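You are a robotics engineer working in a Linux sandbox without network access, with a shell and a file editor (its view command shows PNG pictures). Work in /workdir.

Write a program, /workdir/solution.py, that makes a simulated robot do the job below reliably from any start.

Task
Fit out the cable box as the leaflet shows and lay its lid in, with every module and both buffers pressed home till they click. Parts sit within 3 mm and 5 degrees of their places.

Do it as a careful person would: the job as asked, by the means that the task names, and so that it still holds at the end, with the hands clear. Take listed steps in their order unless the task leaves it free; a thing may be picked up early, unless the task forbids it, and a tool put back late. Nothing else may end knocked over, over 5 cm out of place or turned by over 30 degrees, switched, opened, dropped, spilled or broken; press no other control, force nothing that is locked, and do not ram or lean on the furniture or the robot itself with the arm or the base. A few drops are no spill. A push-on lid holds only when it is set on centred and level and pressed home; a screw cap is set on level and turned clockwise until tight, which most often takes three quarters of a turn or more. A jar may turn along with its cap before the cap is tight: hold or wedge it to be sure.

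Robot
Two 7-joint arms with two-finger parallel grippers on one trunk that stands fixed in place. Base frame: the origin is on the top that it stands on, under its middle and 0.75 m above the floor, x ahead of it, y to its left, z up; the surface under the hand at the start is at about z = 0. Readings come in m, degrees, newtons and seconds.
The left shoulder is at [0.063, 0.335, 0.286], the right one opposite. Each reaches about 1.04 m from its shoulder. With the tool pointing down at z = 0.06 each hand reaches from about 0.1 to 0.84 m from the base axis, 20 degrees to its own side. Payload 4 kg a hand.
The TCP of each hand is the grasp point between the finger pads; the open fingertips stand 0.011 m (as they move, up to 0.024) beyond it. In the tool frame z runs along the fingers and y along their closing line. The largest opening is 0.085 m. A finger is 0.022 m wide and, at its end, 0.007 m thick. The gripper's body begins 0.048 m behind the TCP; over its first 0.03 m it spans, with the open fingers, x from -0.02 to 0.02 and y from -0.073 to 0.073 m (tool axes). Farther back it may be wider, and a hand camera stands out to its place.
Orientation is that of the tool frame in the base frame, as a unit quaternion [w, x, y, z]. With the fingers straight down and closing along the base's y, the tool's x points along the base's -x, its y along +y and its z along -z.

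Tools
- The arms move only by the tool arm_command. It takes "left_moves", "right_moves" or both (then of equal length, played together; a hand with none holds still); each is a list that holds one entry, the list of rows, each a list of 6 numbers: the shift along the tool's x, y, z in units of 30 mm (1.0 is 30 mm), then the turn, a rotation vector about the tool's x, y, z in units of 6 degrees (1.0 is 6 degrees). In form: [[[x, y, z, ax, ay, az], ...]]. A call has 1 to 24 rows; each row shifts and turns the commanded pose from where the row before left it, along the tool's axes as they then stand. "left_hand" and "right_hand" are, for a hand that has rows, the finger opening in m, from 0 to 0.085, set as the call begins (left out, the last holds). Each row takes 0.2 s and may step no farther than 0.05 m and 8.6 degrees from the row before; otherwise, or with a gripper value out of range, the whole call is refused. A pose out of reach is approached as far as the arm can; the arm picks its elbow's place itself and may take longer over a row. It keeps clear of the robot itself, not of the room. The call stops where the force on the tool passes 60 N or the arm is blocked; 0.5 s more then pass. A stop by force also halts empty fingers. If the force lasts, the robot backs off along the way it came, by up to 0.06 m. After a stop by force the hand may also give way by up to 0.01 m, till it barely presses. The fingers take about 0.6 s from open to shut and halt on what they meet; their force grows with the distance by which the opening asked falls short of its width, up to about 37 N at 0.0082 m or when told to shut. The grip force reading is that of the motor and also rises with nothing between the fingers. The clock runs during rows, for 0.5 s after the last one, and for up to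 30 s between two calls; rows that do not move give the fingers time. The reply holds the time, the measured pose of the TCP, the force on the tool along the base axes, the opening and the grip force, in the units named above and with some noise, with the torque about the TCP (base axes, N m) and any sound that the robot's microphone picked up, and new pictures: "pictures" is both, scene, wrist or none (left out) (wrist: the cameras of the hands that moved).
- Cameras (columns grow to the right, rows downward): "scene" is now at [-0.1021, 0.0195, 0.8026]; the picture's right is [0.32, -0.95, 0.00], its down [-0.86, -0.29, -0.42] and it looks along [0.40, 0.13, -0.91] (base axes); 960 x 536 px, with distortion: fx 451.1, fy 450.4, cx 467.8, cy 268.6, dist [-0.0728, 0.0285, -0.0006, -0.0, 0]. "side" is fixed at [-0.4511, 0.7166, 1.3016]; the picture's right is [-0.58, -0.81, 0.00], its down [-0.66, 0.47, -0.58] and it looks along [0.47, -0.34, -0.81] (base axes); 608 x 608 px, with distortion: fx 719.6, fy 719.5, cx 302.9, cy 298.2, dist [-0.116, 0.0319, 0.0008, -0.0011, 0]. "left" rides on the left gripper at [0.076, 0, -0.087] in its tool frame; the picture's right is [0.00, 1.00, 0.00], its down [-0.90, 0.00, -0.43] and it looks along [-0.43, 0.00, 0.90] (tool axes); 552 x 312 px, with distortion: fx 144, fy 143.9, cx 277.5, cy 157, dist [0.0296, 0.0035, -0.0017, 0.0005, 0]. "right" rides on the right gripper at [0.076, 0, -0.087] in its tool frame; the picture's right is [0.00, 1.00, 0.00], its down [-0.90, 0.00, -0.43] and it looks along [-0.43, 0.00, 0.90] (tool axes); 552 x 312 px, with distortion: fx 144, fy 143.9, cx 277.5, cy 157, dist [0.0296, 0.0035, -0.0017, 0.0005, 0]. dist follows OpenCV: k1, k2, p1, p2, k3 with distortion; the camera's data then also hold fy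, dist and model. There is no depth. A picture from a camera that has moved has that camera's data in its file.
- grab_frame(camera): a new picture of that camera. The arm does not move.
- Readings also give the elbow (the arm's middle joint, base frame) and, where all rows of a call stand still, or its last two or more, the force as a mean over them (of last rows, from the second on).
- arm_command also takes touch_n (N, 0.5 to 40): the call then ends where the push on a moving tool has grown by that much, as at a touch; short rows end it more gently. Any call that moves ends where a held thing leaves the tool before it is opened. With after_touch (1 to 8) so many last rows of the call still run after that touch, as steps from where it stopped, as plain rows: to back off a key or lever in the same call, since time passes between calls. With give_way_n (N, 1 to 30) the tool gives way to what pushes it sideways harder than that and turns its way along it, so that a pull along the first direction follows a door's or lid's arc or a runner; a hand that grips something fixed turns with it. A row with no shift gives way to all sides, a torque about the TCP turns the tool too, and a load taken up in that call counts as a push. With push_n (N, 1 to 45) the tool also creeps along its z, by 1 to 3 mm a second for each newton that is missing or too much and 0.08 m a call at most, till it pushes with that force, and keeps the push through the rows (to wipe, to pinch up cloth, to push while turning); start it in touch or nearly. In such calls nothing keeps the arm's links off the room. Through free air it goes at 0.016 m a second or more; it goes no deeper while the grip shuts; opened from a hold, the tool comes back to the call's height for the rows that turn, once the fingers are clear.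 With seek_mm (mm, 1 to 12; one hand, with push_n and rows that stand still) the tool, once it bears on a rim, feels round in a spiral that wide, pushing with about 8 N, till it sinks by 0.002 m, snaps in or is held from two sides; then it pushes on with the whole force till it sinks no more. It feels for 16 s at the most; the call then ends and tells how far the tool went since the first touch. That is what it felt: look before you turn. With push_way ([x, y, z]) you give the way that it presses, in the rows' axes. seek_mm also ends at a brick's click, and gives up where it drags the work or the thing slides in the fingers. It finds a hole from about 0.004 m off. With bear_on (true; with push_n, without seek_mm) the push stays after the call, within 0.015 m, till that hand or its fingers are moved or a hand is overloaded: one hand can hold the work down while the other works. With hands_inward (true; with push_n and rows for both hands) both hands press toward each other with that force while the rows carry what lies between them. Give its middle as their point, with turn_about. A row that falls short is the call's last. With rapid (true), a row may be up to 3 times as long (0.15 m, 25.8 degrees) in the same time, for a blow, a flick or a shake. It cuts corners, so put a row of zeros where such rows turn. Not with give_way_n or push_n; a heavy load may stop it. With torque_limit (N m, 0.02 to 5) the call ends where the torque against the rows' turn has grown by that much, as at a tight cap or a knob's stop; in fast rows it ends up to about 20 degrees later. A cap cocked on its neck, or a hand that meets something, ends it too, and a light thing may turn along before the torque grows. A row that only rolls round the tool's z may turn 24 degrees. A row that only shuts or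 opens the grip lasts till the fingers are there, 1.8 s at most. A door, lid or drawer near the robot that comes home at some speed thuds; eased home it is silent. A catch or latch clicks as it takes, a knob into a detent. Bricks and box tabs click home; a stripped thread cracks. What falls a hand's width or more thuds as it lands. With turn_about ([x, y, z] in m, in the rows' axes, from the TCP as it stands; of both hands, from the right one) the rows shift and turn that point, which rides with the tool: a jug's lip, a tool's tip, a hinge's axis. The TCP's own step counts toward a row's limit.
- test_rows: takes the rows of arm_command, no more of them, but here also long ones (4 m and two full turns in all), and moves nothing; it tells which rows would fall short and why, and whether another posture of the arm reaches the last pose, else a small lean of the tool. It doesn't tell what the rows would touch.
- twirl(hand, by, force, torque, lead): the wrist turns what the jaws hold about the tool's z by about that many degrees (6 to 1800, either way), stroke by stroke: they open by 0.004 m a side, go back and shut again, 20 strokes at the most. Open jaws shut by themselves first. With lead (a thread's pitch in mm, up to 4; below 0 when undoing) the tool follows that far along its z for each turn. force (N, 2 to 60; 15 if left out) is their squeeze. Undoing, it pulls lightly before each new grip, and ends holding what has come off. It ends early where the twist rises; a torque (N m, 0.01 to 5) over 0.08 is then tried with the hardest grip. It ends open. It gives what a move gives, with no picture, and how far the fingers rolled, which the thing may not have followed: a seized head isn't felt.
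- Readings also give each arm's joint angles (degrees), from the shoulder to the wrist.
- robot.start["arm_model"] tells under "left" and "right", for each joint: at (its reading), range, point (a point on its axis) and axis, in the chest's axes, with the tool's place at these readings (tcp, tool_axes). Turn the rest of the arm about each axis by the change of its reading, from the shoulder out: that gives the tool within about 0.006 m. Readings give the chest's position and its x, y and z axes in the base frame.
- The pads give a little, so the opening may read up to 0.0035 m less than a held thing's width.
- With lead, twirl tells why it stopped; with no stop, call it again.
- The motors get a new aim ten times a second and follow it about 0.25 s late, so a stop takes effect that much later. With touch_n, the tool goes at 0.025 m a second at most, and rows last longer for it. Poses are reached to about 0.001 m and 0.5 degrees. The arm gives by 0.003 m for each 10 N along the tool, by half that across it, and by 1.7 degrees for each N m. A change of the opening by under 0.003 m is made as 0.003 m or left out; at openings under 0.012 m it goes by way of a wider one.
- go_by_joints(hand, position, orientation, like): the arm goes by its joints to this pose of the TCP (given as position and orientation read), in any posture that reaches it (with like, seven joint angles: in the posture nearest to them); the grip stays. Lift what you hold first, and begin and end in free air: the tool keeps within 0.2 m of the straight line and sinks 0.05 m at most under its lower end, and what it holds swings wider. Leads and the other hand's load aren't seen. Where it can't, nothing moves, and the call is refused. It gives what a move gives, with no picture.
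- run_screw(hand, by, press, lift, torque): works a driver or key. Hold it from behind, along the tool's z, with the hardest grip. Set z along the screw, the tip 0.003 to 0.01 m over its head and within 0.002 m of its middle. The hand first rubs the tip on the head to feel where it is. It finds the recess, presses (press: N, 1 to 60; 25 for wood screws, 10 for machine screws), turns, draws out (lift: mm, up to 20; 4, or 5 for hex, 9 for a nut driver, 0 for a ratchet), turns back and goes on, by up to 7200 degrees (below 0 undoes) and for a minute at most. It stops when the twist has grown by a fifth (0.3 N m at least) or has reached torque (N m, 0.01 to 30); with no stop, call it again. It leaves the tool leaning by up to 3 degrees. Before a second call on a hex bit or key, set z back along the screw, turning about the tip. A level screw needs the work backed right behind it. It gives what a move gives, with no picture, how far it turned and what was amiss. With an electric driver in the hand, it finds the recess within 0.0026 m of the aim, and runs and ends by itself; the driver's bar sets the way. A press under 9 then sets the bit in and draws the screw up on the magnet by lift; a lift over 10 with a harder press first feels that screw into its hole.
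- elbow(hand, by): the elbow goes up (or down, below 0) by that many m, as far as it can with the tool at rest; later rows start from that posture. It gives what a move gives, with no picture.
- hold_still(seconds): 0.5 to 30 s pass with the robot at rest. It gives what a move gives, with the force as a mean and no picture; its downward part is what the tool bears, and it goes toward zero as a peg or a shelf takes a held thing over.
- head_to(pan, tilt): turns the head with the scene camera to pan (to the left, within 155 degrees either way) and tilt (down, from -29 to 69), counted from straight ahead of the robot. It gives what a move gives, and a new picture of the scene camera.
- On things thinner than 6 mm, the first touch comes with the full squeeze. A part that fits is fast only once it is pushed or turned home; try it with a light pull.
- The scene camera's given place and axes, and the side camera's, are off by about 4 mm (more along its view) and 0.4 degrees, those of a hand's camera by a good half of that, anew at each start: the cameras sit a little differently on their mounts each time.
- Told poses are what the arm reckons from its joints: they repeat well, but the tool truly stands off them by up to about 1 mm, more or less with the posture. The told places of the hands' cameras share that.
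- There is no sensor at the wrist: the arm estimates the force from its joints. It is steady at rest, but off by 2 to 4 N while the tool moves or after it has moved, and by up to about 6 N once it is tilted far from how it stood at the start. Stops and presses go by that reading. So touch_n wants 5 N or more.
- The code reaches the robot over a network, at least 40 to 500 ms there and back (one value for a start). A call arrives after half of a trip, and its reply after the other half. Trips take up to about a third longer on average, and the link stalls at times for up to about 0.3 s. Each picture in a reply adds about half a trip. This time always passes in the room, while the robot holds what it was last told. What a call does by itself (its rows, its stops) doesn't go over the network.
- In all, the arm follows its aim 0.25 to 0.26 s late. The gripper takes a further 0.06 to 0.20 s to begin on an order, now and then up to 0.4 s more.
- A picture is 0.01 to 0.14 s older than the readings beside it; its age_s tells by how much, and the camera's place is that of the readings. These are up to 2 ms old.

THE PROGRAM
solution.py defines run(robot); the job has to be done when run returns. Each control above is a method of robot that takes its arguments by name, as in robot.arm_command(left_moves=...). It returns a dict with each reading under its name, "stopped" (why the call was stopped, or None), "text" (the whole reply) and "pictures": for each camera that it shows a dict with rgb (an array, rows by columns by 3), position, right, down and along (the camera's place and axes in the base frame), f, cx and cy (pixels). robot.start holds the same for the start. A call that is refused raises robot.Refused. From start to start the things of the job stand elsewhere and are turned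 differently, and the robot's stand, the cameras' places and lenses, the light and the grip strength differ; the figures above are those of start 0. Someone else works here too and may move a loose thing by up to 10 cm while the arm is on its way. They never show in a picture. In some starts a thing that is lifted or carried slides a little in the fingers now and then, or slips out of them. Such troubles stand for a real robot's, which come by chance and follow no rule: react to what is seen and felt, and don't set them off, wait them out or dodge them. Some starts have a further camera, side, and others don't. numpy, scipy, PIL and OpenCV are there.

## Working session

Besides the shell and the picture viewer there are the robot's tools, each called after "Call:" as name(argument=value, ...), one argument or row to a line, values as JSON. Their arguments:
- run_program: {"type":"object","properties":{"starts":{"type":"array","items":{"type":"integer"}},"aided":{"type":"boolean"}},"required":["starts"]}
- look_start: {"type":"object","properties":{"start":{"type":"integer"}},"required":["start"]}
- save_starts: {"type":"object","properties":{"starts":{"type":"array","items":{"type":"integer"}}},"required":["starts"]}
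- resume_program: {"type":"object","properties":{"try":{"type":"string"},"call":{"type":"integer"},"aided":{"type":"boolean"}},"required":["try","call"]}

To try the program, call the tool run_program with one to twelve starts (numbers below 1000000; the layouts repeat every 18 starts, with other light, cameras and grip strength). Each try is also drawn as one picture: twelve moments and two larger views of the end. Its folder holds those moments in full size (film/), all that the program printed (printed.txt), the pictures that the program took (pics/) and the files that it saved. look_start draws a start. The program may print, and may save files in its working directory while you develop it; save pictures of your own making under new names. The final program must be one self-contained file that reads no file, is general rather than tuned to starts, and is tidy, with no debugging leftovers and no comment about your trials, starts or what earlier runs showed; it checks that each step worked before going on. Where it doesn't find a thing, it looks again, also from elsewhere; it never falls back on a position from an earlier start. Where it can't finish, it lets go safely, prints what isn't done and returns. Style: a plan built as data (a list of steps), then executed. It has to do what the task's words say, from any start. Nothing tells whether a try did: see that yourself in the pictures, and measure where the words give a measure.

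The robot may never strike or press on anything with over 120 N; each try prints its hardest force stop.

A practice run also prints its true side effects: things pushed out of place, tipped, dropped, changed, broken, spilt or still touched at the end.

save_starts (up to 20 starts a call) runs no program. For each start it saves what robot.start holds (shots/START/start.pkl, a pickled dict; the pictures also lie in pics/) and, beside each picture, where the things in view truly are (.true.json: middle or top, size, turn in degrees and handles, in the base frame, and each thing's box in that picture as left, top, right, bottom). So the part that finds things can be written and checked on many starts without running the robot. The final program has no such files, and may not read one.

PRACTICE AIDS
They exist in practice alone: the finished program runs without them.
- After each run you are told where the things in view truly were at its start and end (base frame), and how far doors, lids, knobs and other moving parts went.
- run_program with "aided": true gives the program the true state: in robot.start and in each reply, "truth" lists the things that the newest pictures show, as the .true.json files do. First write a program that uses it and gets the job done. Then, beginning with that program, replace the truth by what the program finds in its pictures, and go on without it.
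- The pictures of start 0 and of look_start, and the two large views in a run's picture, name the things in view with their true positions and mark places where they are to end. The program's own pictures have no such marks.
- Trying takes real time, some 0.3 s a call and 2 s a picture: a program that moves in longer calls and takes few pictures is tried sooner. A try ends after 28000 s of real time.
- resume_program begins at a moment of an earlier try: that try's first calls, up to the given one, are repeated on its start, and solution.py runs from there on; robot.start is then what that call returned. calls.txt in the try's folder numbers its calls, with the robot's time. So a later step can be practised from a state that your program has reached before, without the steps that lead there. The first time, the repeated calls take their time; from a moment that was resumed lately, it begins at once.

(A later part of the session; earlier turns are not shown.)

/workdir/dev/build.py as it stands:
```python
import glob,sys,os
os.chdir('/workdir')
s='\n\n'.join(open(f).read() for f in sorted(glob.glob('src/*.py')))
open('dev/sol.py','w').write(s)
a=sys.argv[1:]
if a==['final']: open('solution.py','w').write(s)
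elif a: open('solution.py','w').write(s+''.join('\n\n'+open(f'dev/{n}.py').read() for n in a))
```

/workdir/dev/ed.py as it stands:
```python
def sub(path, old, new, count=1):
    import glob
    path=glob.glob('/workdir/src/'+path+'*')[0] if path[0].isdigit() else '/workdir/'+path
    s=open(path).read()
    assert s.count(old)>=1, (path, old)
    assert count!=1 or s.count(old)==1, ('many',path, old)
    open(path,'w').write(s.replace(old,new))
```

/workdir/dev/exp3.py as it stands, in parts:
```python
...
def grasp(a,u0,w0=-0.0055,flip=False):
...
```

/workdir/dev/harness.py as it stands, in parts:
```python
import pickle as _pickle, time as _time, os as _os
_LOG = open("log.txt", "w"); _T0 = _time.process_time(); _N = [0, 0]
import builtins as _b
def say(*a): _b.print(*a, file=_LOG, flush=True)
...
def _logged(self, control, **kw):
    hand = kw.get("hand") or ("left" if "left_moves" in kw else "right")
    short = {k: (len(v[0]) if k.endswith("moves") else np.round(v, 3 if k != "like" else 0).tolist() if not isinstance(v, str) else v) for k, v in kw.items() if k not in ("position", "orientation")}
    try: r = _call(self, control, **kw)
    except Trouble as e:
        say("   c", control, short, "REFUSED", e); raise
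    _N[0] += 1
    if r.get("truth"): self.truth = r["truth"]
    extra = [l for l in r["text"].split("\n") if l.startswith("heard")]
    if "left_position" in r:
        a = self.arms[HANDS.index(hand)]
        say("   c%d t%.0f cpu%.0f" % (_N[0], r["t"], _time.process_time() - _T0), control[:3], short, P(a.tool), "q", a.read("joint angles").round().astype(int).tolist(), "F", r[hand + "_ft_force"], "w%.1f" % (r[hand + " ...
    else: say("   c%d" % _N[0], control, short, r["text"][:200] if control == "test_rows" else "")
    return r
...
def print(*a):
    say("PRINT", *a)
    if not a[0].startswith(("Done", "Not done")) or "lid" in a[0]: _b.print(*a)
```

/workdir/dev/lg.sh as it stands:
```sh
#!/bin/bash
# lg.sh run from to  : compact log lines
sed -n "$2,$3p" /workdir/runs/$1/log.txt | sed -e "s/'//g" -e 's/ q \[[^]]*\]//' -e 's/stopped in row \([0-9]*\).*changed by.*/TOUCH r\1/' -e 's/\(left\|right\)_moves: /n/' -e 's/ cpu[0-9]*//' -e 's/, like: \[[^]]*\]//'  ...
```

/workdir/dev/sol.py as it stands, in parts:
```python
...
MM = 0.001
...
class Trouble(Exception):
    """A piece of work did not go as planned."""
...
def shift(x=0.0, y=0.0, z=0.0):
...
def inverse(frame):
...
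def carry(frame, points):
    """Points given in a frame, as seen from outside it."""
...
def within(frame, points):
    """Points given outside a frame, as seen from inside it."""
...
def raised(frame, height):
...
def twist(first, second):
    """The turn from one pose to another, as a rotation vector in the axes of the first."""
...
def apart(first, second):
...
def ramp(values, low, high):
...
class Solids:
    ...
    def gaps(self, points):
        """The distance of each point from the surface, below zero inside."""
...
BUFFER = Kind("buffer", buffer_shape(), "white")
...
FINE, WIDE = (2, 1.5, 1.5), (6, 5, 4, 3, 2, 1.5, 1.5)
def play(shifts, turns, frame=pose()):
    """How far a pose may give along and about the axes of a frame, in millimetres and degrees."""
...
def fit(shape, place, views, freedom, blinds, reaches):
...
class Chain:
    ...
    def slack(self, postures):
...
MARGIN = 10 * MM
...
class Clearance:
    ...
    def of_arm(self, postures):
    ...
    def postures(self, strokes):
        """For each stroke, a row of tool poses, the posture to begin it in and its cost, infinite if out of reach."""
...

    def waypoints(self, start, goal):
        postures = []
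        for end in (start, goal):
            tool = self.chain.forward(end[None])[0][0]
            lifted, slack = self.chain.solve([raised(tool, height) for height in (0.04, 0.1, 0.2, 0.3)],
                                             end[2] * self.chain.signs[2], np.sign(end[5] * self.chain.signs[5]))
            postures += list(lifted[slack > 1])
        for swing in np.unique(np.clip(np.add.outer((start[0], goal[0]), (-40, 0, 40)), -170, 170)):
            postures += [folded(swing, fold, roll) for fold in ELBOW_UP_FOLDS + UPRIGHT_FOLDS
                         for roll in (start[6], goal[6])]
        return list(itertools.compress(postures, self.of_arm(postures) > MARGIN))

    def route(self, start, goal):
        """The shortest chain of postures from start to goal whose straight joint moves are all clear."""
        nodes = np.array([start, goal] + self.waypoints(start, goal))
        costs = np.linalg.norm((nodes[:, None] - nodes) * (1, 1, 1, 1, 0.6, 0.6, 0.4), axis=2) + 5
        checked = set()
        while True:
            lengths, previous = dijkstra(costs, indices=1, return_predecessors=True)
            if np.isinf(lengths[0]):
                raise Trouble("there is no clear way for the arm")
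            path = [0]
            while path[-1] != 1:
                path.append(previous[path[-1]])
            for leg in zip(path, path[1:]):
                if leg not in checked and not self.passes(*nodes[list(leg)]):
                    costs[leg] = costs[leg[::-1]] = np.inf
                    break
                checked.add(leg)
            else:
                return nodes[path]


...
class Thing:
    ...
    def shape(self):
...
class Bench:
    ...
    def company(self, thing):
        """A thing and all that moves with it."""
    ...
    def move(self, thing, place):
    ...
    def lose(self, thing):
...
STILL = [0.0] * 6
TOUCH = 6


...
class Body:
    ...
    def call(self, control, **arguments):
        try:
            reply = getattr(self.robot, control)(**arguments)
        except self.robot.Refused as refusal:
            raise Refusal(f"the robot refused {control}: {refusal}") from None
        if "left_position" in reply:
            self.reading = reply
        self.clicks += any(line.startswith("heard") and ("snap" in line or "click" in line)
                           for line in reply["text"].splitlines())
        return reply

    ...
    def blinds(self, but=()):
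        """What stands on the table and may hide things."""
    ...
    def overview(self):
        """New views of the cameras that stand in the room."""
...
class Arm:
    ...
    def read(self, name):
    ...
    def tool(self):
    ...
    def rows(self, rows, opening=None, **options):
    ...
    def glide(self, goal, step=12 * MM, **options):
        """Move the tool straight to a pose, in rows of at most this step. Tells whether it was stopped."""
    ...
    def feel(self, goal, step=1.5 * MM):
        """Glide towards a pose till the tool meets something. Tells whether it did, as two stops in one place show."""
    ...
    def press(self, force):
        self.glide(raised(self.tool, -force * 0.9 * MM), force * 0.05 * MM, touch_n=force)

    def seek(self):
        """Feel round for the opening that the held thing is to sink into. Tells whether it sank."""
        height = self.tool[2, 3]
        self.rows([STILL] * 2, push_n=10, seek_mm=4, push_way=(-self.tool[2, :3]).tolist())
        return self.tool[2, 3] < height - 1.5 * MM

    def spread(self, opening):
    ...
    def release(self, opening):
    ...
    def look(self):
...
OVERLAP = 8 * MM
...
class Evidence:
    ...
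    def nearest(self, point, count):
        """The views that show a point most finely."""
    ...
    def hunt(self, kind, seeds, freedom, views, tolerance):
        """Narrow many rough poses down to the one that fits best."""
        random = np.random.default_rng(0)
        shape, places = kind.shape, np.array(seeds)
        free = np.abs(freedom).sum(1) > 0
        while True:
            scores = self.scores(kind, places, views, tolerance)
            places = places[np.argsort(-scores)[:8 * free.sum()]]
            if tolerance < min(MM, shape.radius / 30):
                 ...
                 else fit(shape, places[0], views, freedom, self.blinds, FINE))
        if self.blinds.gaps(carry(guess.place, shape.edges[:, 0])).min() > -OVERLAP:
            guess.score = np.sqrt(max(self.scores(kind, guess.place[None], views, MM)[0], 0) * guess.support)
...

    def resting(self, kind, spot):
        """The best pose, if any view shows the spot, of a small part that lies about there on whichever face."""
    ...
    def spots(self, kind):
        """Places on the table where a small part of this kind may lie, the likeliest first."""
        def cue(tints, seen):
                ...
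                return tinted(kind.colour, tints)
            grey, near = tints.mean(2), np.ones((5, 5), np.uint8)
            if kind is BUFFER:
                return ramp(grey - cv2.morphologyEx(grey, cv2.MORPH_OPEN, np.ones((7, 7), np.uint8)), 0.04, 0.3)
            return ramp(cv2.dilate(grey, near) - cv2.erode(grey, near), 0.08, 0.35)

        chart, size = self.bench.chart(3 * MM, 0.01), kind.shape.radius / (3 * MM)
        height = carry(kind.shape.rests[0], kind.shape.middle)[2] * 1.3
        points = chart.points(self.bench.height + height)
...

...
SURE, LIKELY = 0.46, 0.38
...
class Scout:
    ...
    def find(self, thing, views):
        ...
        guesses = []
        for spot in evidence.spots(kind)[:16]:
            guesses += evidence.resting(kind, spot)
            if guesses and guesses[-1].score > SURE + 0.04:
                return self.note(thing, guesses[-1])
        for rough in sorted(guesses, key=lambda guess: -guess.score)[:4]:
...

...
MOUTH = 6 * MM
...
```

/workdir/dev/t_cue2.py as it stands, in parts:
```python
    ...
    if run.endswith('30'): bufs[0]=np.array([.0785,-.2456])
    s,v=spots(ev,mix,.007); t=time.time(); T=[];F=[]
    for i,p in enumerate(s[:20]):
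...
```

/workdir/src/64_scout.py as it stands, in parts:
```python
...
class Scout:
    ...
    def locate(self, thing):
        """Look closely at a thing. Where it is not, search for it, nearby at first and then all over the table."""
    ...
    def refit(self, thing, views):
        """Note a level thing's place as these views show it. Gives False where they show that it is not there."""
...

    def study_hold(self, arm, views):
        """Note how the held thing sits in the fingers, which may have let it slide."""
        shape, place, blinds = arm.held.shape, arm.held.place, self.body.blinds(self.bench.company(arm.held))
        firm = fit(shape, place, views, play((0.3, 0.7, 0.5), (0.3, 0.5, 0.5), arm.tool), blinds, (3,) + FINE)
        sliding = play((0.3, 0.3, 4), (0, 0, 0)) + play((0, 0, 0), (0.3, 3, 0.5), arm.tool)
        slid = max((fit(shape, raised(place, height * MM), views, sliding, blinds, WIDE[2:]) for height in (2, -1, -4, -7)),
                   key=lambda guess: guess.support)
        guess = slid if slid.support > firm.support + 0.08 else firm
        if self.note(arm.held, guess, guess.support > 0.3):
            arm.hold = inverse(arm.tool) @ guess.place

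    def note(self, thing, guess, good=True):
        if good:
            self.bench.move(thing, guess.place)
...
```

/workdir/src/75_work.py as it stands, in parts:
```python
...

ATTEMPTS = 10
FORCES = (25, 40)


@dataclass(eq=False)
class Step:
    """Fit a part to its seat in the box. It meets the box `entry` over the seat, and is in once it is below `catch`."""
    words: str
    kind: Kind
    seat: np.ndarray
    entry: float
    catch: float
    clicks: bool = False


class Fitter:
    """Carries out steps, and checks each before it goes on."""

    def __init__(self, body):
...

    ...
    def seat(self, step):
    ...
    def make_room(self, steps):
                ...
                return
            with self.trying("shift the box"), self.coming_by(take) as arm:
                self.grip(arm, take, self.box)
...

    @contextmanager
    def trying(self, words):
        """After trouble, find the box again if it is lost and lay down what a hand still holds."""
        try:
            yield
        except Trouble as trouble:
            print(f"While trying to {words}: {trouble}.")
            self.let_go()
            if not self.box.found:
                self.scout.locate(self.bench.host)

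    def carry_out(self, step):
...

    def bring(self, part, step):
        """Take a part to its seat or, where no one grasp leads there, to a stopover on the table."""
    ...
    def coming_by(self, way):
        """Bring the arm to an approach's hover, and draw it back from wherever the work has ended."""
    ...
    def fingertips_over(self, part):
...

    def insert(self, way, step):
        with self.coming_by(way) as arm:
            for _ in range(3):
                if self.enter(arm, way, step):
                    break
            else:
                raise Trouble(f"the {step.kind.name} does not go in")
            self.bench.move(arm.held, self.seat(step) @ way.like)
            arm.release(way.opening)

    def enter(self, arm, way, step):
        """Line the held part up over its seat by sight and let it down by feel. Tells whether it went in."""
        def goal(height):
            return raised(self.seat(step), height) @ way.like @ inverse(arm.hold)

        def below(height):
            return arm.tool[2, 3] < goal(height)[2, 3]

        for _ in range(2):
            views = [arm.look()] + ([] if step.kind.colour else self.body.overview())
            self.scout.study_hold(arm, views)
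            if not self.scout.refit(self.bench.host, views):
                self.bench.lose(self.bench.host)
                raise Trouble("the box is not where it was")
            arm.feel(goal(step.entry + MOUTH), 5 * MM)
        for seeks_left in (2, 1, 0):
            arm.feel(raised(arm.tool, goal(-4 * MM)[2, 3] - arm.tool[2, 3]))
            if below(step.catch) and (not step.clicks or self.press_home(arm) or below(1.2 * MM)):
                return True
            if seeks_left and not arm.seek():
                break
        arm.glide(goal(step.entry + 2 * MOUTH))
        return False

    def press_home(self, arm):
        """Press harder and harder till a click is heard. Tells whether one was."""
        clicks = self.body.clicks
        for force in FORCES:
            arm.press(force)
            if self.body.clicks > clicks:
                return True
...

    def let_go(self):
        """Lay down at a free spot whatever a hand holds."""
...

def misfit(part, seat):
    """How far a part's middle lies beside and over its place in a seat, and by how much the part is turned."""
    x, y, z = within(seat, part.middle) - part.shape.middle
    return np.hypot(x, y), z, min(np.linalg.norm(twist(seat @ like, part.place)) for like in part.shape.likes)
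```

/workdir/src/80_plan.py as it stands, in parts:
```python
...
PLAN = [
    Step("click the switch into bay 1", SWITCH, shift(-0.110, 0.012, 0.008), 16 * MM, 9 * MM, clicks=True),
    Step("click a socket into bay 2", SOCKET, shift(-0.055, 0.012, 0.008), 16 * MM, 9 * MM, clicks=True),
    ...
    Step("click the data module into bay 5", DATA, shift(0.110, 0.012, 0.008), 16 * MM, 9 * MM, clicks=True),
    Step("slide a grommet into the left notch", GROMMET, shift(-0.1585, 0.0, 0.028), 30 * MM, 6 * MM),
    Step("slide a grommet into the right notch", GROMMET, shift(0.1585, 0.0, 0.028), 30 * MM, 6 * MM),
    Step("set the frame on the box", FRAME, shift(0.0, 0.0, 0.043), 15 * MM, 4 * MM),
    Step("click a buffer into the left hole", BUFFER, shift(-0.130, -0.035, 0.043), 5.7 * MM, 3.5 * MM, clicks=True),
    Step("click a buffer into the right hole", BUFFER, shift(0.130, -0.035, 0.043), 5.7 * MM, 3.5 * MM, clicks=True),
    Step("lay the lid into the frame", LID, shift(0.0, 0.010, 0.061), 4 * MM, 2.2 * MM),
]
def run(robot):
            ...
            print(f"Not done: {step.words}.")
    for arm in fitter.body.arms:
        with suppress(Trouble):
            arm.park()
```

View /workdir/dev/a.png

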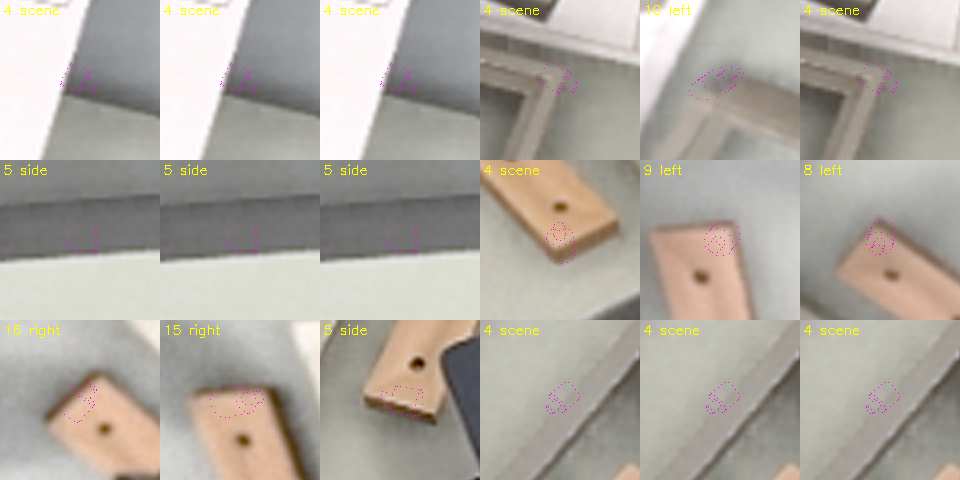

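```bash
cd /workdir/dev && python - <<'E'
from ed import sub
sub('62','''        if self.blinds.gaps(carry(guess.place, shape.edges[:, 0])).min() > -OVERLAP:''','''        if self.blinds.gaps(carry(guess.place, shape.edges[:, 0])).min() > -min(OVERLAP, shape.radius / 3):''')
sub('62','''            grey, near = tints.mean(2), np.ones((5, 5), np.uint8)
            if kind is BUFFER:
                return ramp(grey - cv2.morphologyEx(grey, cv2.MORPH_OPEN, np.ones((7, 7), np.uint8)), 0.04, 0.3)
            return ramp(cv2.dilate(grey, near) - cv2.erode(grey, near), 0.08, 0.35)
''','''            grey = tints.mean(2)
            if kind is BUFFER:
                return ramp((grey + ndimage.grey_closing(grey, 7)) / 2 - ndimage.grey_opening(grey, 7), 0.04, 0.3)
            return ramp(ndimage.morphological_gradient(grey, 5), 0.08, 0.35)
''')
sub('62','''kind.shape.middle)[2] * 1.3''','''kind.shape.middle)[2] * 1.2''')
sub('64','''        for spot in evidence.spots(kind)[:16]:
            guesses += evidence.resting(kind, spot)
            if guesses and guesses[-1].score > SURE + 0.04:
''','''        for spot in evidence.spots(kind)[:24]:
            guesses += evidence.resting(kind, spot)
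            if len(evidence.nearest(spot, 2)) == 2 and guesses[-1].score > SURE + 0.04:
''')
E
python build.py; sed -i 's/s,v=spots(ev,mix,.007)/s=ev.spots(BUFFER)/' t_cue2.py; OMP_NUM_THREADS=1 python t_cue2.py 2>&1 | cut -c1-200; cd ..; dev/lg.sh 018_start29 218 240 150; grep -n "pop" runs/018_start24/log.txt | cut -c1-60
```

```text
017_start0 ['0:0.67 d1 off1', '6:0.78 d0 off7'] [0.6, 0.36, 0.32, 0.31] 1.0s
017_start2 ['5:0.87 d1 off5', '7:0.77 d0 off0'] [0.67, 0.32, 0.31, 0.3] 0.8s
018_start18 ['2:0.60 d1 off6', '3:0.56 d0 off4'] [0.61, 0.43, 0.41, 0.4] 0.8s
018_start20 ['1:0.78 d0 off2', '3:0.86 d1 off3'] [0.38, 0.36, 0.35, 0.35] 0.9s
018_start23 ['0:0.76 d1 off4', '1:0.79 d1 off2'] [0.5, 0.4, 0.34, 0.33] 0.8s
018_start24 ['5:0.79 d1 off1', '6:0.72 d1 off6'] [0.38, 0.29, 0.26, 0.25] 0.9s
018_start29 ['7:0.80 d0 off3', '13:0.75 d1 off8'] [0.38, 0.35, 0.35, 0.31] 0.9s
018_start30 ['8:0.66 d1 off15', '10:0.65 d0 off8'] [0.39, 0.39, 0.31, 0.3] 0.8s

hold [0.5 0.7 0.6] [-0.  -0.3  0.2]
note box (258.5 -127.0 -8.8 -56.2 0.0) sup 0.81 shown 294 score 0.00 ok
c139 t383 arm {n12, touch_n: 6} (237.5 -76.3 64.1 -55.9 0.1) F [0.3, 0.8, -0.7] w44.9
c140 t384 arm {n1, pictures: wrist} (237.6 -76.2 63.9 -55.4 0.5) F [0.5, 1.1, -1.3] w44.9 v39
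note socket (237.2 -74.7 17.1 -55.5 3.6) sup 0.54 shown 78 score 0.00 ok
hold [0.5 0.9 5.2] [0.  3.7 0.1]
note box (258.8 -127.0 -8.8 -56.1 0.0) sup 0.84 shown 382 score 0.00 ok
c141 t385 arm {n1, touch_n: 6} (235.8 -73.9 68.3 -56.4 3.4) F [-1.4, 0.1, -1.6] w44.9
c142 t388 arm {n18, touch_n: 6} (236.2 -73.1 59.8 -56.4 3.3) F [-1.5, 1.1, -2.2] w44.9  TOUCH r9
c143 t389 arm {n12, touch_n: 6} (236.1 -73.0 59.7 -56.4 3.3) F [-1.7, 0.9, 0.1] w44.9  TOUCH r3
c144 t392 arm {n2, push_n: 10, seek_mm: 4, push_way: [0.057, 0.001, 0.998]} (235.7 -72.9 52.0 -56.5 2.9) F [1.5, 0.5, -0.7] w44.9  stopped in row 2 (r
c145 t393 arm {n7, touch_n: 6} (235.7 -72.9 52.0 -56.5 2.9) F [1.6, 0.1, -0.6] w44.9  TOUCH r3
c146 t394 arm {n7, touch_n: 6} (235.7 -72.8 52.0 -56.5 2.9) F [1.7, 0.0, -0.6] w44.9  TOUCH r3
c147 t397 arm {n18, touch_n: 25} (236.1 -73.1 48.3 -56.5 2.6) F [1.3, -1.1, 0.2] w44.9  TOUCH r12
c148 t400 arm {n18, touch_n: 40} (236.0 -73.2 47.9 -56.4 2.6) F [-0.1, 0.2, 1.8] w44.9 [heard: snap] TOUCH r9
entered True [-1.9  0.1  1.9]
c149 t401 arm {n1, right_hand: 0.057} (235.9 -73.0 47.8 -56.3 3.0) F [-0.3, 0.4, -1.6] w57.5
c150 t402 arm {n3} (235.4 -73.4 62.0 -56.5 3.0) F [-0.3, 1.4, -1.8] w57.5
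c151 t404 arm {n6} (237.3 -74.6 123.4 -56.4 0.1) F [-0.3, 1.6, -1.9] w57.5
c152 t406 go_ {hand: right} (253.7 -101.7 76.0 -59.9 0.1) F [-1.8, 1.4, -0.4] w57.5
c153 t407 arm {n1, pictures: wrist} (253.6 -101.3 76.4 -59.7 0.2) F [-1.8, 1.4, -0.4] w57.5 v40

357:   c232 t637 cpu62 arm {'left_moves': 3} (258.9 -163.0 6
```

```bash
cd /workdir && python dev/ins.py 01[78] buff; for r in 018_start18 018_start20 018_start30; do echo $r; awk '/^STEP click a buffer/{f=1} f' runs/$r/log.txt | grep -E "^ (hold|entered|misfit)" | head -14 | tr '\n' ';' | cut -c1-900; echo; done
```

```text
017_start0
   buff t30 5.0 2.8 2.8 OK
017_start2
   buff t30 5.4 5.4 OK
018_start18
   buff t30 5.0 3.9 1.4 1.4 P25:0.1* OK
   buff t30 5.0 2.8 2.7 P25:1.4* OK
018_start20
   buff t30 2.5* 2.4 P25:2.2 P40:2.2 OK
   buff t30 4.9 2.6 2.6 P25:1.2* OK
018_start23
018_start24
   buff t30 3.8 3.8 P25:2.3* OK
   buff t30 FAIL
018_start29
018_start30
   buff t30 3.5 3.5 P25:-2.1 P40:-2.5 OK
   buff t30 4.6 P40:-1.6 OK
018_start18
 hold [0.5 0.  0.9] [ 0.   0.8 -0. ]; hold [0.2 0.  0.3] [ 0.  1. -0.]; entered True [ 0.7 -0.5  0.3]; misfit buffer aside 1.1 high -1.2 askew 2.3; hold [ 0.1 -0.1  0.1] [ 0. -0. -0.]; hold [ 0.1 -0.   0.1] [-0.  -0.1  0. ]; entered True [ 0.4 -0.4  1.5]; misfit buffer aside 0.6 high -0.0 askew 0.7; hold [-0.2  0.1 -0.1] [0.  0.1 0.2]; hold [-0.5 -0.1 -0.3] [0.2 0.1 0.3]; entered True [-0.5  0.4  0.7]; misfit lid aside 1.0 high -0.0 askew 0.1;

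018_start20
 hold [-1.2  0.  -2.1] [-0.  -0.8  0. ]; hold [0.4 0.1 0.8] [-0.  -1.5  0. ]; entered True [-0.4  0.   1. ]; misfit buffer aside 0.6 high -0.0 askew 5.6; misfit buffer aside 0.9 high 1.1 askew 3.5; hold [-0.9 -0.  -1.5] [ 0.  1. -0.]; hold [ 0.8 -0.1  1.3] [ 0.   1.1 -0. ]; entered True [ 0.1 -0.4  0.3]; misfit buffer aside 0.2 high -0.0 askew 5.5; misfit buffer aside 0.1 high -0.0 askew 2.1; hold [-0.   0.5  0.2] [ 0.1 -0.3  0.1]; hold [-0.1  0.6 -0.4] [ 0.1 -0.4  0. ]; entered True [ 0.3 -0.   1.1]; misfit lid aside 0.1 high -0.0 askew 0.0;

018_start30
 hold [ 1.  -0.   1.8] [ 0.  1. -0.]; hold [ 0.9 -0.2  1.7] [ 0.  1. -0.]; entered True [ 0.3 -0.1 -4. ]; misfit buffer aside 0.8 high 0.9 askew 7.4; misfit buffer aside 0.5 high 0.9 askew 8.6; misfit buffer aside 0.3 high 0.9 askew 8.6; hold [0.  0.1 0. ] [-0. -0.  0.]; hold [2.9 0.1 5. ] [-0. -0.  0.]; entered True [-1.8 -2.8 -6.8]; misfit buffer aside 0.4 high -0.0 askew 5.2; misfit buffer aside 1.4 high -0.0 askew 2.5; misfit buffer aside 0.4 high -0.0 askew 0.3;
```

```bash
cd /workdir && python dev/ins.py 01[78] "grom|fram|lid" | tr '\n' ' ' | sed 's/ 01/\n01/g; s/   */ /g'; echo; dev/lg.sh 018_start18 425 470 140 | tail -32;  awk '/^STEP click a buffer/{f=1} f' runs/018_start30/log.txt | grep -n heard | cut -c1-90
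```

```text
017_start0 grom t0 -0.5 -0.4 OK grom t0 24.5 24.5 S0.5 OK fram t0 -1.7 -1.7 OK
017_start2 grom t0 24.4 24.5 S0.3 OK grom t30 22.2 OK fram t0 -1.1 OK
018_start18 grom t30 0.2 0.1 OK grom t0 0.5 0.5 OK fram t0 1.8 0.5 0.8 OK lid t0 0.5 0.5 OK
018_start20 grom t30 23.6 23.8 S-0.3 -0.3 -0.2 OK grom t30 2.5 OK fram t0 1.6 0.5 0.7 OK lid t0 0.8 0.7 OK
018_start23
018_start24 grom t30 0.4 0.4 OK grom t0 -0.3 -0.3 OK fram t15 -0.2 -0.3 OK
018_start29
018_start30 grom t30 23.1 23.2 S-0.6 -0.5 -0.6 OK grom t0 22.9 0.0 -0.1 OK fram t0 OK 
c269 t593 go_ {hand: right} (-103.2 319.0 84.5 -119.9 0.3) F [-0.4, -2.1, 0.0] w57.7
c270 t594 go_ {hand: right} (-102.0 319.5 44.7 -120.0 0.3) F [-0.4, -1.8, 0.9] w57.7
c271 t595 arm {n1, pictures: wrist} (-102.4 319.3 44.8 -120.0 0.3) F [-0.4, -1.8, 1.0] w57.7 v67
note grommet (-8.3 311.8 0.2 18.4 0.0) sup 0.74 shown 147 score 0.61 ok
move grommet left via (481.3 -117.3 0.2 0.0 0.0) take 1.5 (-20.7 307.6 28.3 18.4 45.0) op58 give 1.4 (468.2 -117.3 28.3 0.0 45.0) op58 2.6s
c272 t599 arm {n1, left_hand: 0.058} (59.2 201.4 1276.9 87.7 27.9) F [-0.4, 0.0, 0.1] w57.7
PRINT While trying to slide a grommet into the left notch: there is no clear way for the arm.
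c273 t601 go_ {hand: right} (-103.0 320.0 85.4 -119.9 0.1) F [-0.7, -0.6, -0.2] w57.7
c274 t607 go_ {hand: right} (-16.2 218.4 84.3 -30.3 0.1) F [-1.2, 0.5, 0.3] w57.7
c275 t608 go_ {hand: right} (-15.9 218.8 44.3 -30.3 0.2) F [0.1, -2.0, 2.1] w57.7
c276 t609 arm {n1, pictures: wrist} (-16.1 218.8 44.6 -30.3 0.2) F [0.1, -1.9, 2.2] w57.7 v68
c277 t610 go_ {hand: right} (-15.4 219.0 84.4 -30.3 0.2) F [-0.1, 0.0, -0.5] w57.7
c278 t616 go_ {hand: right} (-102.1 318.9 84.3 -119.7 0.2) F [0.2, -1.5, 0.1] w57.7
c279 t617 go_ {hand: right} (-102.0 319.1 44.8 -120.3 0.2) F [0.0, -2.7, 0.8] w57.7
c280 t618 arm {n1, pictures: wrist} (-102.0 319.2 44.9 -120.3 0.2) F [0.0, -2.5, 0.8] w57.7 v69
note grommet (-8.3 311.8 0.2 18.5 0.0) sup 0.72 shown 148 score 0.60 ok
move grommet right via (481.3 -117.3 0.2 90.0 0.0) take 3.3 (-17.0 308.8 31.2 18.5 30.0) op58 give 0.8 (481.3 -126.5 31.2 90.0 30.0) op58 3.
c281 t622 arm {n1, right_hand: 0.058} (-102.0 319.2 44.9 -120.3 0.2) F [0.0, -2.5, 0.8] w57.7
c282 t628 go_ {hand: right} (-45.5 299.4 88.6 18.3 30.1) F [0.4, -2.0, 0.2] w57.7
c284 t630 arm {n1, pictures: wrist} (-45.5 299.3 88.2 18.3 30.0) F [0.4, -1.9, 0.3] w57.7 v70
note grommet (-7.7 311.5 0.2 18.6 0.0) sup 0.90 shown 38 score 0.00 ok
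c285 t630 arm {n1} (-44.6 298.8 89.3 18.9 30.4) F [0.3, -1.8, 0.3] w57.7
c286 t634 arm {n12, touch_n: 6} (-16.5 308.2 37.2 18.8 29.8) F [0.0, -2.0, 3.2] w57.7
c287 t635 arm {n2, touch_n: 6} (-16.4 308.6 31.5 18.2 29.8) F [-0.1, -2.1, 3.8] w57.7
c288 t636 arm {n1, right_hand: 0.0} (-16.3 308.6 31.4 18.2 29.8) F [-0.1, -2.2, 3.9] w37.8
c289 t637 arm {n1} (-17.0 308.5 37.0 18.1 29.8) F [-0.1, -2.5, 1.6] w37.8
c290 t639 arm {n6} (-45.9 299.5 90.0 18.8 29.8) F [1.4, -0.8, 0.5] w37.8
PRINT While trying to slide a grommet into the left notch: there is no clear way for the arm.
c291 t645 go_ {hand: right} (-45.3 299.8 129.4 18.7 29.8) F [1.5, -1.5, 0.4] w37.8
c292 t649 go_ {hand: right} (57.9 39.9 348.9 -33.5 0.1) F [-0.9, 0.0, 0.5] w37.8
c293 t653 go_ {hand: right} (210.9 -125.9 88.6 -134.9 29.8) F [-0.6, -0.5, -1.6] w37.8

644:   c1068 t2687 cpu236 arm {'left_moves': 18, 'touch_n': 40} (270.3 -379.2 77.5 | yaw -
```

```bash
cd /workdir && dev/lg.sh 018_start30 1450 1597 135 | grep -E "TOUCH|hold|entered|hand: 0|heard" | sed 's/ arm / /; s/t[0-9]* {/{/' 
```

```text
hold [ 0.9 -0.2  1.7] [ 0.  1. -0.]
c977 {n11, touch_n: 6} (273.3 -369.0 70.5 -97.7 31.1) F [0.0, -0.5, -0.5] w12.2  TOUCH r10
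c978 {n4, touch_n: 6} (273.1 -368.8 70.5 -97.7 31.2) F [0.0, -0.3, -0.2] w12.2  TOUCH r3
c979 {n18, touch_n: 25} (272.7 -369.4 64.9 -97.8 31.4) F [0.5, -0.8, 0.0] w12.9  TOUCH r13
c980 {n18, touch_n: 40} (272.7 -369.0 64.5 -97.9 31.5) F [0.9, 0.8, 2.6] w12.9  TOUCH r8
entered True [ 0.3 -0.1 -4. ]
c981 {n1, right_hand: 0.02} (272.6 -369.6 64.2 -97.8 31.0) F [0.5, -0.1, -1.4] w19.7
c988 {n1, right_hand: 0.0} (270.4 -369.3 101.9 -269.8 19.8) F [-1.3, -0.4, -1.2] w0.0
c992 {n10, touch_n: 6} (282.5 -389.0 77.5 -218.3 20.2) F [-0.5, -1.9, 0.6] w0.0  TOUCH r8
c993 {n6, touch_n: 6} (282.9 -389.3 77.4 -218.3 20.2) F [-0.7, -2.3, 0.7] w0.0  TOUCH r4
c994 {n18, touch_n: 25} (283.1 -389.7 77.0 -217.8 20.4) F [-0.4, -0.6, 3.9] w0.0  TOUCH r10
c995 {n18, touch_n: 40} (283.4 -389.5 76.9 -217.7 20.5) F [-1.7, -1.5, 6.2] w0.0  TOUCH r9
c1002 {n1, left_hand: 0.0} (-5.4 219.3 1276.6 -209.9 28.0) F [0.7, -2.1, 0.0] w0.0
c1010 {n10, touch_n: 6} (271.1 -377.7 78.5 -242.7 12.4) F [-0.1, -0.5, 3.2] w0.0  TOUCH r9
c1011 {n6, touch_n: 6} (271.1 -377.5 78.5 -242.6 12.7) F [-0.6, 0.3, 3.2] w0.0  TOUCH r6
c1012 {n18, touch_n: 25} (271.5 -377.7 78.3 -242.6 12.5) F [1.0, 1.0, 2.8] w0.0  TOUCH r17
c1013 {n18, touch_n: 40} (271.2 -377.6 78.2 -242.6 12.4) F [-0.6, 2.0, 4.0] w0.0  TOUCH r17
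c1020 {n1, left_hand: 0.02} (261.3 -398.8 103.0 -120.0 20.2) F [-0.5, 0.1, 0.4] w20.1
c1027 {n1, left_hand: 0.0} (270.6 -368.9 68.6 -77.4 28.1) F [-0.9, 0.1, 1.9] w12.2
hold [0.  0.1 0. ] [-0. -0.  0.]
hold [2.9 0.1 5. ] [-0. -0.  0.]
c1036 {n11, touch_n: 6} (269.9 -367.9 71.6 -82.0 30.0) F [-0.1, 0.1, 1.8] w12.2  TOUCH r11
entered True [-1.8 -2.8 -6.8]
c1040 {n1, left_hand: 0.02} (270.5 -370.7 64.2 -82.5 32.0) F [-0.9, 0.0, 1.4] w19.7
c1047 {n1, left_hand: 0.0} (264.3 -398.3 101.9 -119.9 19.9) F [0.9, 0.3, 2.8] w0.0
c1051 {n10, touch_n: 6} (269.9 -378.7 78.5 -256.8 15.0) F [-0.2, 0.3, 2.6] w0.0  TOUCH r8
c1052 {n6, touch_n: 6} (269.9 -378.7 78.5 -256.8 15.0) F [-0.3, 0.7, 1.9] w0.0  TOUCH r5
c1053 {n18, touch_n: 25} (269.7 -378.7 78.4 -256.8 15.4) F [-1.2, 1.8, 2.7] w0.0  TOUCH r16
c1054 {n18, touch_n: 40} (269.8 -378.3 78.2 -256.9 15.2) F [-0.8, 1.9, 4.2] w0.0  TOUCH r17
c1061 {n1, left_hand: 0.0} (286.6 -394.1 101.4 -30.0 20.1) F [-0.3, -2.8, 2.2] w0.0
c1065 {n10, touch_n: 6} (269.9 -378.6 78.7 -259.8 15.0) F [-0.6, -0.3, 3.6] w0.0  TOUCH r8
c1066 {n6, touch_n: 6} (269.9 -378.6 78.7 -259.8 15.0) F [-0.2, -0.3, 3.2] w0.0  TOUCH r5
c1067 {n18, touch_n: 25} (270.2 -378.6 78.7 -259.7 15.3) F [-2.1, 0.4, 3.7] w0.0  TOUCH r16
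c1068 {n18, touch_n: 40} (270.3 -379.2 77.5 -259.3 15.4) F [1.3, -0.1, 2.7] w0.0 [heard: snap] TOUCH r17
```

```bash
cd /workdir/dev && python - <<'E'
from ed import sub
sub('62','''ramp((grey + ndimage.grey_closing(grey, 7)) / 2 - ndimage.grey_opening(grey, 7), 0.04, 0.3)''','''ramp(ndimage.white_tophat(grey, 7), 0.04, 0.3)''')
sub('62','''kind.shape.middle)[2] * 1.2''','''kind.shape.middle)[2] * 1.3''')
sub('64','''            if len(evidence.nearest(spot, 2)) == 2 and guesses[-1].score > SURE + 0.04:
''','''            if kind is not BUFFER and guesses and guesses[-1].score > SURE + 0.04:
''')
s=open('../src/64_scout.py').read()
a=s.index('    def study_hold'); b=s.index('    def note')
s=s[:a]+'''    def study_hold(self, arm, views):
        """Note how the held thing sits in the fingers, which may have let it slide down."""
        shape, blinds = arm.held.shape, self.body.blinds(self.bench.company(arm.held))
        place, lean = arm.tool @ inverse(arm.grasp.tool), 0.15 if arm.held.kind.colour else 2
        firm = fit(shape, place, views, play((0.3, 0.7, 0.2), (lean, lean, 0.5), arm.tool), blinds, (3,) + FINE)
        sliding = play((0.2, 0.2, 4), (0, 0, 0)) + play((0, 0, 0), (lean, lean, 0.5), arm.tool)
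        slid = max((fit(shape, raised(place, -drop * MM), views, sliding, blinds, WIDE[3:]) for drop in (3, 6, 9, 12)),
                   key=lambda guess: guess.support)
        guess = slid if slid.support > firm.support + 0.08 else firm
        if self.note(arm.held, guess, guess.support > 0.3):
            arm.hold = inverse(arm.tool) @ guess.place

'''+s[b:]
open('../src/64_scout.py','w').write(s)

sub('55','''        self.clicks += any(line.startswith("heard") and ("snap" in line or "click" in line)
                           for line in reply["text"].splitlines())
''','''        sounds = " ".join(line for line in reply["text"].splitlines() if line.startswith("heard"))
        self.clicks += ("snap" in sounds or "click" in sounds) - ("pop" in sounds)
''')
sub('55','''        self.glide(raised(self.tool, -force * 0.9 * MM), force * 0.05 * MM, touch_n=force)
''','''        """Press straight down till the force is reached; the robot then eases off by itself."""
        limit = {"touch_n": force} if force < FORCE_STOP else {}
        self.glide(raised(self.tool, -force * 1.15 * MM), force * 0.05 * MM, **limit)
''')
sub('55','''TOUCH = 6
''','''TOUCH, FORCE_STOP = 6, 60
''')
sub('45','''    def waypoints(self, start, goal):
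''','''    def waypoints(self, start, goal, strays):
        """Postures by which a route may lead: over its ends, folded ones, and so many strays round each of them."""
''')
sub('45','''        return list(itertools.compress(postures, self.of_arm(postures) > MARGIN))

    def route(self, start, goal):
        """The shortest chain of postures from start to goal whose straight joint moves are all clear."""
        nodes = np.array([start, goal] + self.waypoints(start, goal))
''','''        postures = np.vstack([postures, np.random.default_rng(0).normal(np.repeat([start, goal] * 8 + postures, strays, 0), 15)])
        return list(postures[(self.of_arm(postures) > MARGIN) & (self.chain.slack(postures) > 2)])

    def route(self, start, goal, strays=0):
        """The shortest chain of postures from start to goal whose straight joint moves are all clear."""
        nodes = np.array([start, goal] + self.waypoints(start, goal, strays))
''')
sub('45','''            if np.isinf(lengths[0]):
                raise Trouble("there is no clear way for the arm")
''','''            if np.isinf(lengths[0]):
                if strays:
                    raise Trouble("there is no clear way for the arm")
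                return self.route(start, goal, 4)
''')

s=open('../src/75_work.py').read()
def rep(a,b,new):
    global s
    i=s.index(a); j=s.index(b,i); s=s[:i]+new+s[j:]
rep('ATTEMPTS = 10','class Fitter','''ATTEMPTS = 10
FORCES = (25, 40, FORCE_STOP)


@dataclass(eq=False)
class Step:
    """Fit a part to its seat in the box. It meets the box `entry` over the seat and has found its opening once it is
    below `catch`. Where there is a flat `ledge` so far behind the opening, the part's height is first felt on it."""
    words: str
    kind: Kind
    seat: np.ndarray
    entry: float
    catch: float
    clicks: bool = False
    ledge: float = 0.0


''')
rep('    @contextmanager\n    def trying','    def bring','''    def regroup(self):
        """After trouble, find the box again if it is lost and lay down what a hand still holds."""
        if not self.box.found:
            self.scout.locate(self.bench.host)
        self.let_go()

    def carry_out(self, step):
        """Look at the part and do what it needs next, till it has clicked or the cameras show it in its seat."""
        part = min((thing for thing in self.bench.things if thing.kind is step.kind and not thing.fitted),
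                   key=lambda thing: (not thing.found, apart(thing.place, self.seat(step))))
        clicks, presses, seated = self.body.clicks, 0, False
        for _ in range(ATTEMPTS):
            with trying(step.words):
                self.regroup()
                self.scout.locate(part)
                aside, high, askew = misfit(part, self.seat(step))
                if step.clicks and presses < 2 and aside < 3 * MM and high < step.entry and askew < 15:
                    presses += 1
                    with self.fingertips_over(part) as arm:
                        arm.feel(raised(arm.tool, -25 * MM))
                        self.press_home(arm, clicks, FORCES)
                elif max(aside, abs(high)) < 3 * MM and askew < 5:
                    seated = True
                else:
                    presses = 0
                    self.bring(part, step)
            if seated or (step.clicks and self.body.clicks > clicks):
                part.place, part.found, part.fitted = self.seat(step), self.box.found, True
                return
        raise Trouble(f"the {part.kind.name} is not in its seat")

''')
rep('    def insert','    def let_go','''    def insert(self, way, step):
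        with self.coming_by(way) as arm:
            if not any(self.enter(arm, way, step) for _ in range(3)):
                raise Trouble(f"the {step.kind.name} does not go in")
            part = arm.held
            arm.release(way.opening)
        self.scout.refit(self.bench.host, [arm.look()])
        self.bench.move(part, self.seat(step) @ way.like)

    def enter(self, arm, way, step):
        """Line the held part up over its seat by sight and let it down by feel. Tells whether it went in."""
        def goal(over, behind=0.0):
            return self.seat(step) @ shift(0, behind, over) @ way.like @ inverse(arm.hold)

        def height():
            return arm.tool[2, 3] - goal(0)[2, 3]

        for _ in range(2):
            views = [arm.look()] + ([] if step.kind.colour else self.body.overview())
            self.scout.study_hold(arm, views)
            if not self.scout.refit(self.bench.host, views):
                self.bench.lose(self.bench.host)
                raise Trouble("the box is not where it was")
            arm.feel(goal(step.entry + MOUTH), 5 * MM)
        if step.ledge:
            arm.feel(goal(step.entry + MOUTH, step.ledge), 3 * MM)
            if arm.feel(goal(0, step.ledge)):
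                arm.hold = inverse(arm.tool) @ raised(arm.held.place, step.entry - height())
            arm.glide(raised(arm.tool, 3 * MM))
            arm.feel(goal(step.entry + 3 * MM), 3 * MM)
        arm.feel(goal(step.entry + 2 * MM))
        clicks = self.body.clicks
        for leeway in (0, 2.5 * MM, 2.5 * MM):
            if leeway:
                arm.seek()
            arm.feel(raised(arm.tool, -height() - 6 * MM))
            if step.clicks and height() < min(step.catch + leeway, step.entry - MM):
                self.press_home(arm, clicks, FORCES[:2])
            if self.body.clicks > clicks or height() < 0.7 * step.catch:
                return True
        arm.glide(goal(step.entry + 2 * MOUTH))
        return False

    def press_home(self, arm, clicks, forces):
        """Press harder and harder till more than so many clicks have been heard."""
        for force in forces:
            arm.press(force)
            if self.body.clicks > clicks:
                break

''')
s=s.replace('with self.trying(','with trying(')
rep('def misfit','    x, y, z = within(seat','''@contextmanager
def trying(words):
    try:
        yield
    except Trouble as trouble:
        print(f"While trying to {words}: {trouble}.")


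def misfit(part, seat):
    """How far a part's middle lies beside and over its place in a seat, and by how much the part is turned."""
''')
s=s.replace('''    return np.hypot(x, y), z, min(np.linalg.norm(twist(seat @ like, part.place)) for like in part.shape.likes)''','''    turns = min((twist(seat @ like, part.place) for like in part.shape.likes), key=np.linalg.norm)
    return np.hypot(x, y), z, np.linalg.norm(turns[:2] if part.kind is BUFFER else turns)''')
open('../src/75_work.py','w').write(s)
sub('55','''        """Feel round for the opening that the held thing is to sink into. Tells whether it sank."""
        height = self.tool[2, 3]
        self.rows([STILL] * 2, push_n=10, seek_mm=4, push_way=(-self.tool[2, :3]).tolist())
        return self.tool[2, 3] < height - 1.5 * MM
''','''        """Feel round for the opening that the held thing is to sink into."""
        self.rows([STILL] * 2, push_n=10, seek_mm=4, push_way=(-self.tool[2, :3]).tolist())
''')
s=open('../src/80_plan.py').read()
s=s.replace('16 * MM, 9 * MM','16 * MM, 13 * MM').replace('3.5 * MM, clicks=True)','3.5 * MM, clicks=True, ledge=5.5 * MM)').replace('30 * MM, 6 * MM','30 * MM, 9 * MM').replace('15 * MM, 4 * MM','15 * MM, 6 * MM').replace('4 * MM, 2.2 * MM','4 * MM, 3.2 * MM')
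s=s.replace('''    for arm in fitter.body.arms:
''','''    fitter.let_go()
    for arm in fitter.body.arms:
''')
open('../src/80_plan.py','w').write(s)
h=open('harness.py').read()
h=h.replace('''    hand = kw.get("hand") or''','''    if _time.time() - _W0 > 2700 or _N[2] > 4: _b.print("DEV CAP"); raise _Cap()
    hand = kw.get("hand") or''').replace('_N = [0, 0]','_N = [0, 0, 0]; _W0 = _time.time()\nclass _Cap(BaseException): pass')
h=h.replace('''    say("PRINT", *a)
''','''    say("PRINT", *a); _N[2] += a[0].startswith("While")
''')
h+='''_run = run
def run(robot):
    try: _run(robot)
    except _Cap: pass
'''
open('harness.py','w').write(h)
E
python build.py harness && python -c "import sol" && grep -h "touch_n': 40" ../runs/018_start30/log.txt | head -2 | sed 's/.*stopped in/stopped in/'
```

```text
stopped in row 8 (right hand): the force on the tool changed by as much as was asked; the commanded pose now lies on the row's line, as far along as t 
stopped in row 9 (right hand): the force on the tool changed by as much as was asked; the commanded pose now lies on the row's line, as far along as t 
```

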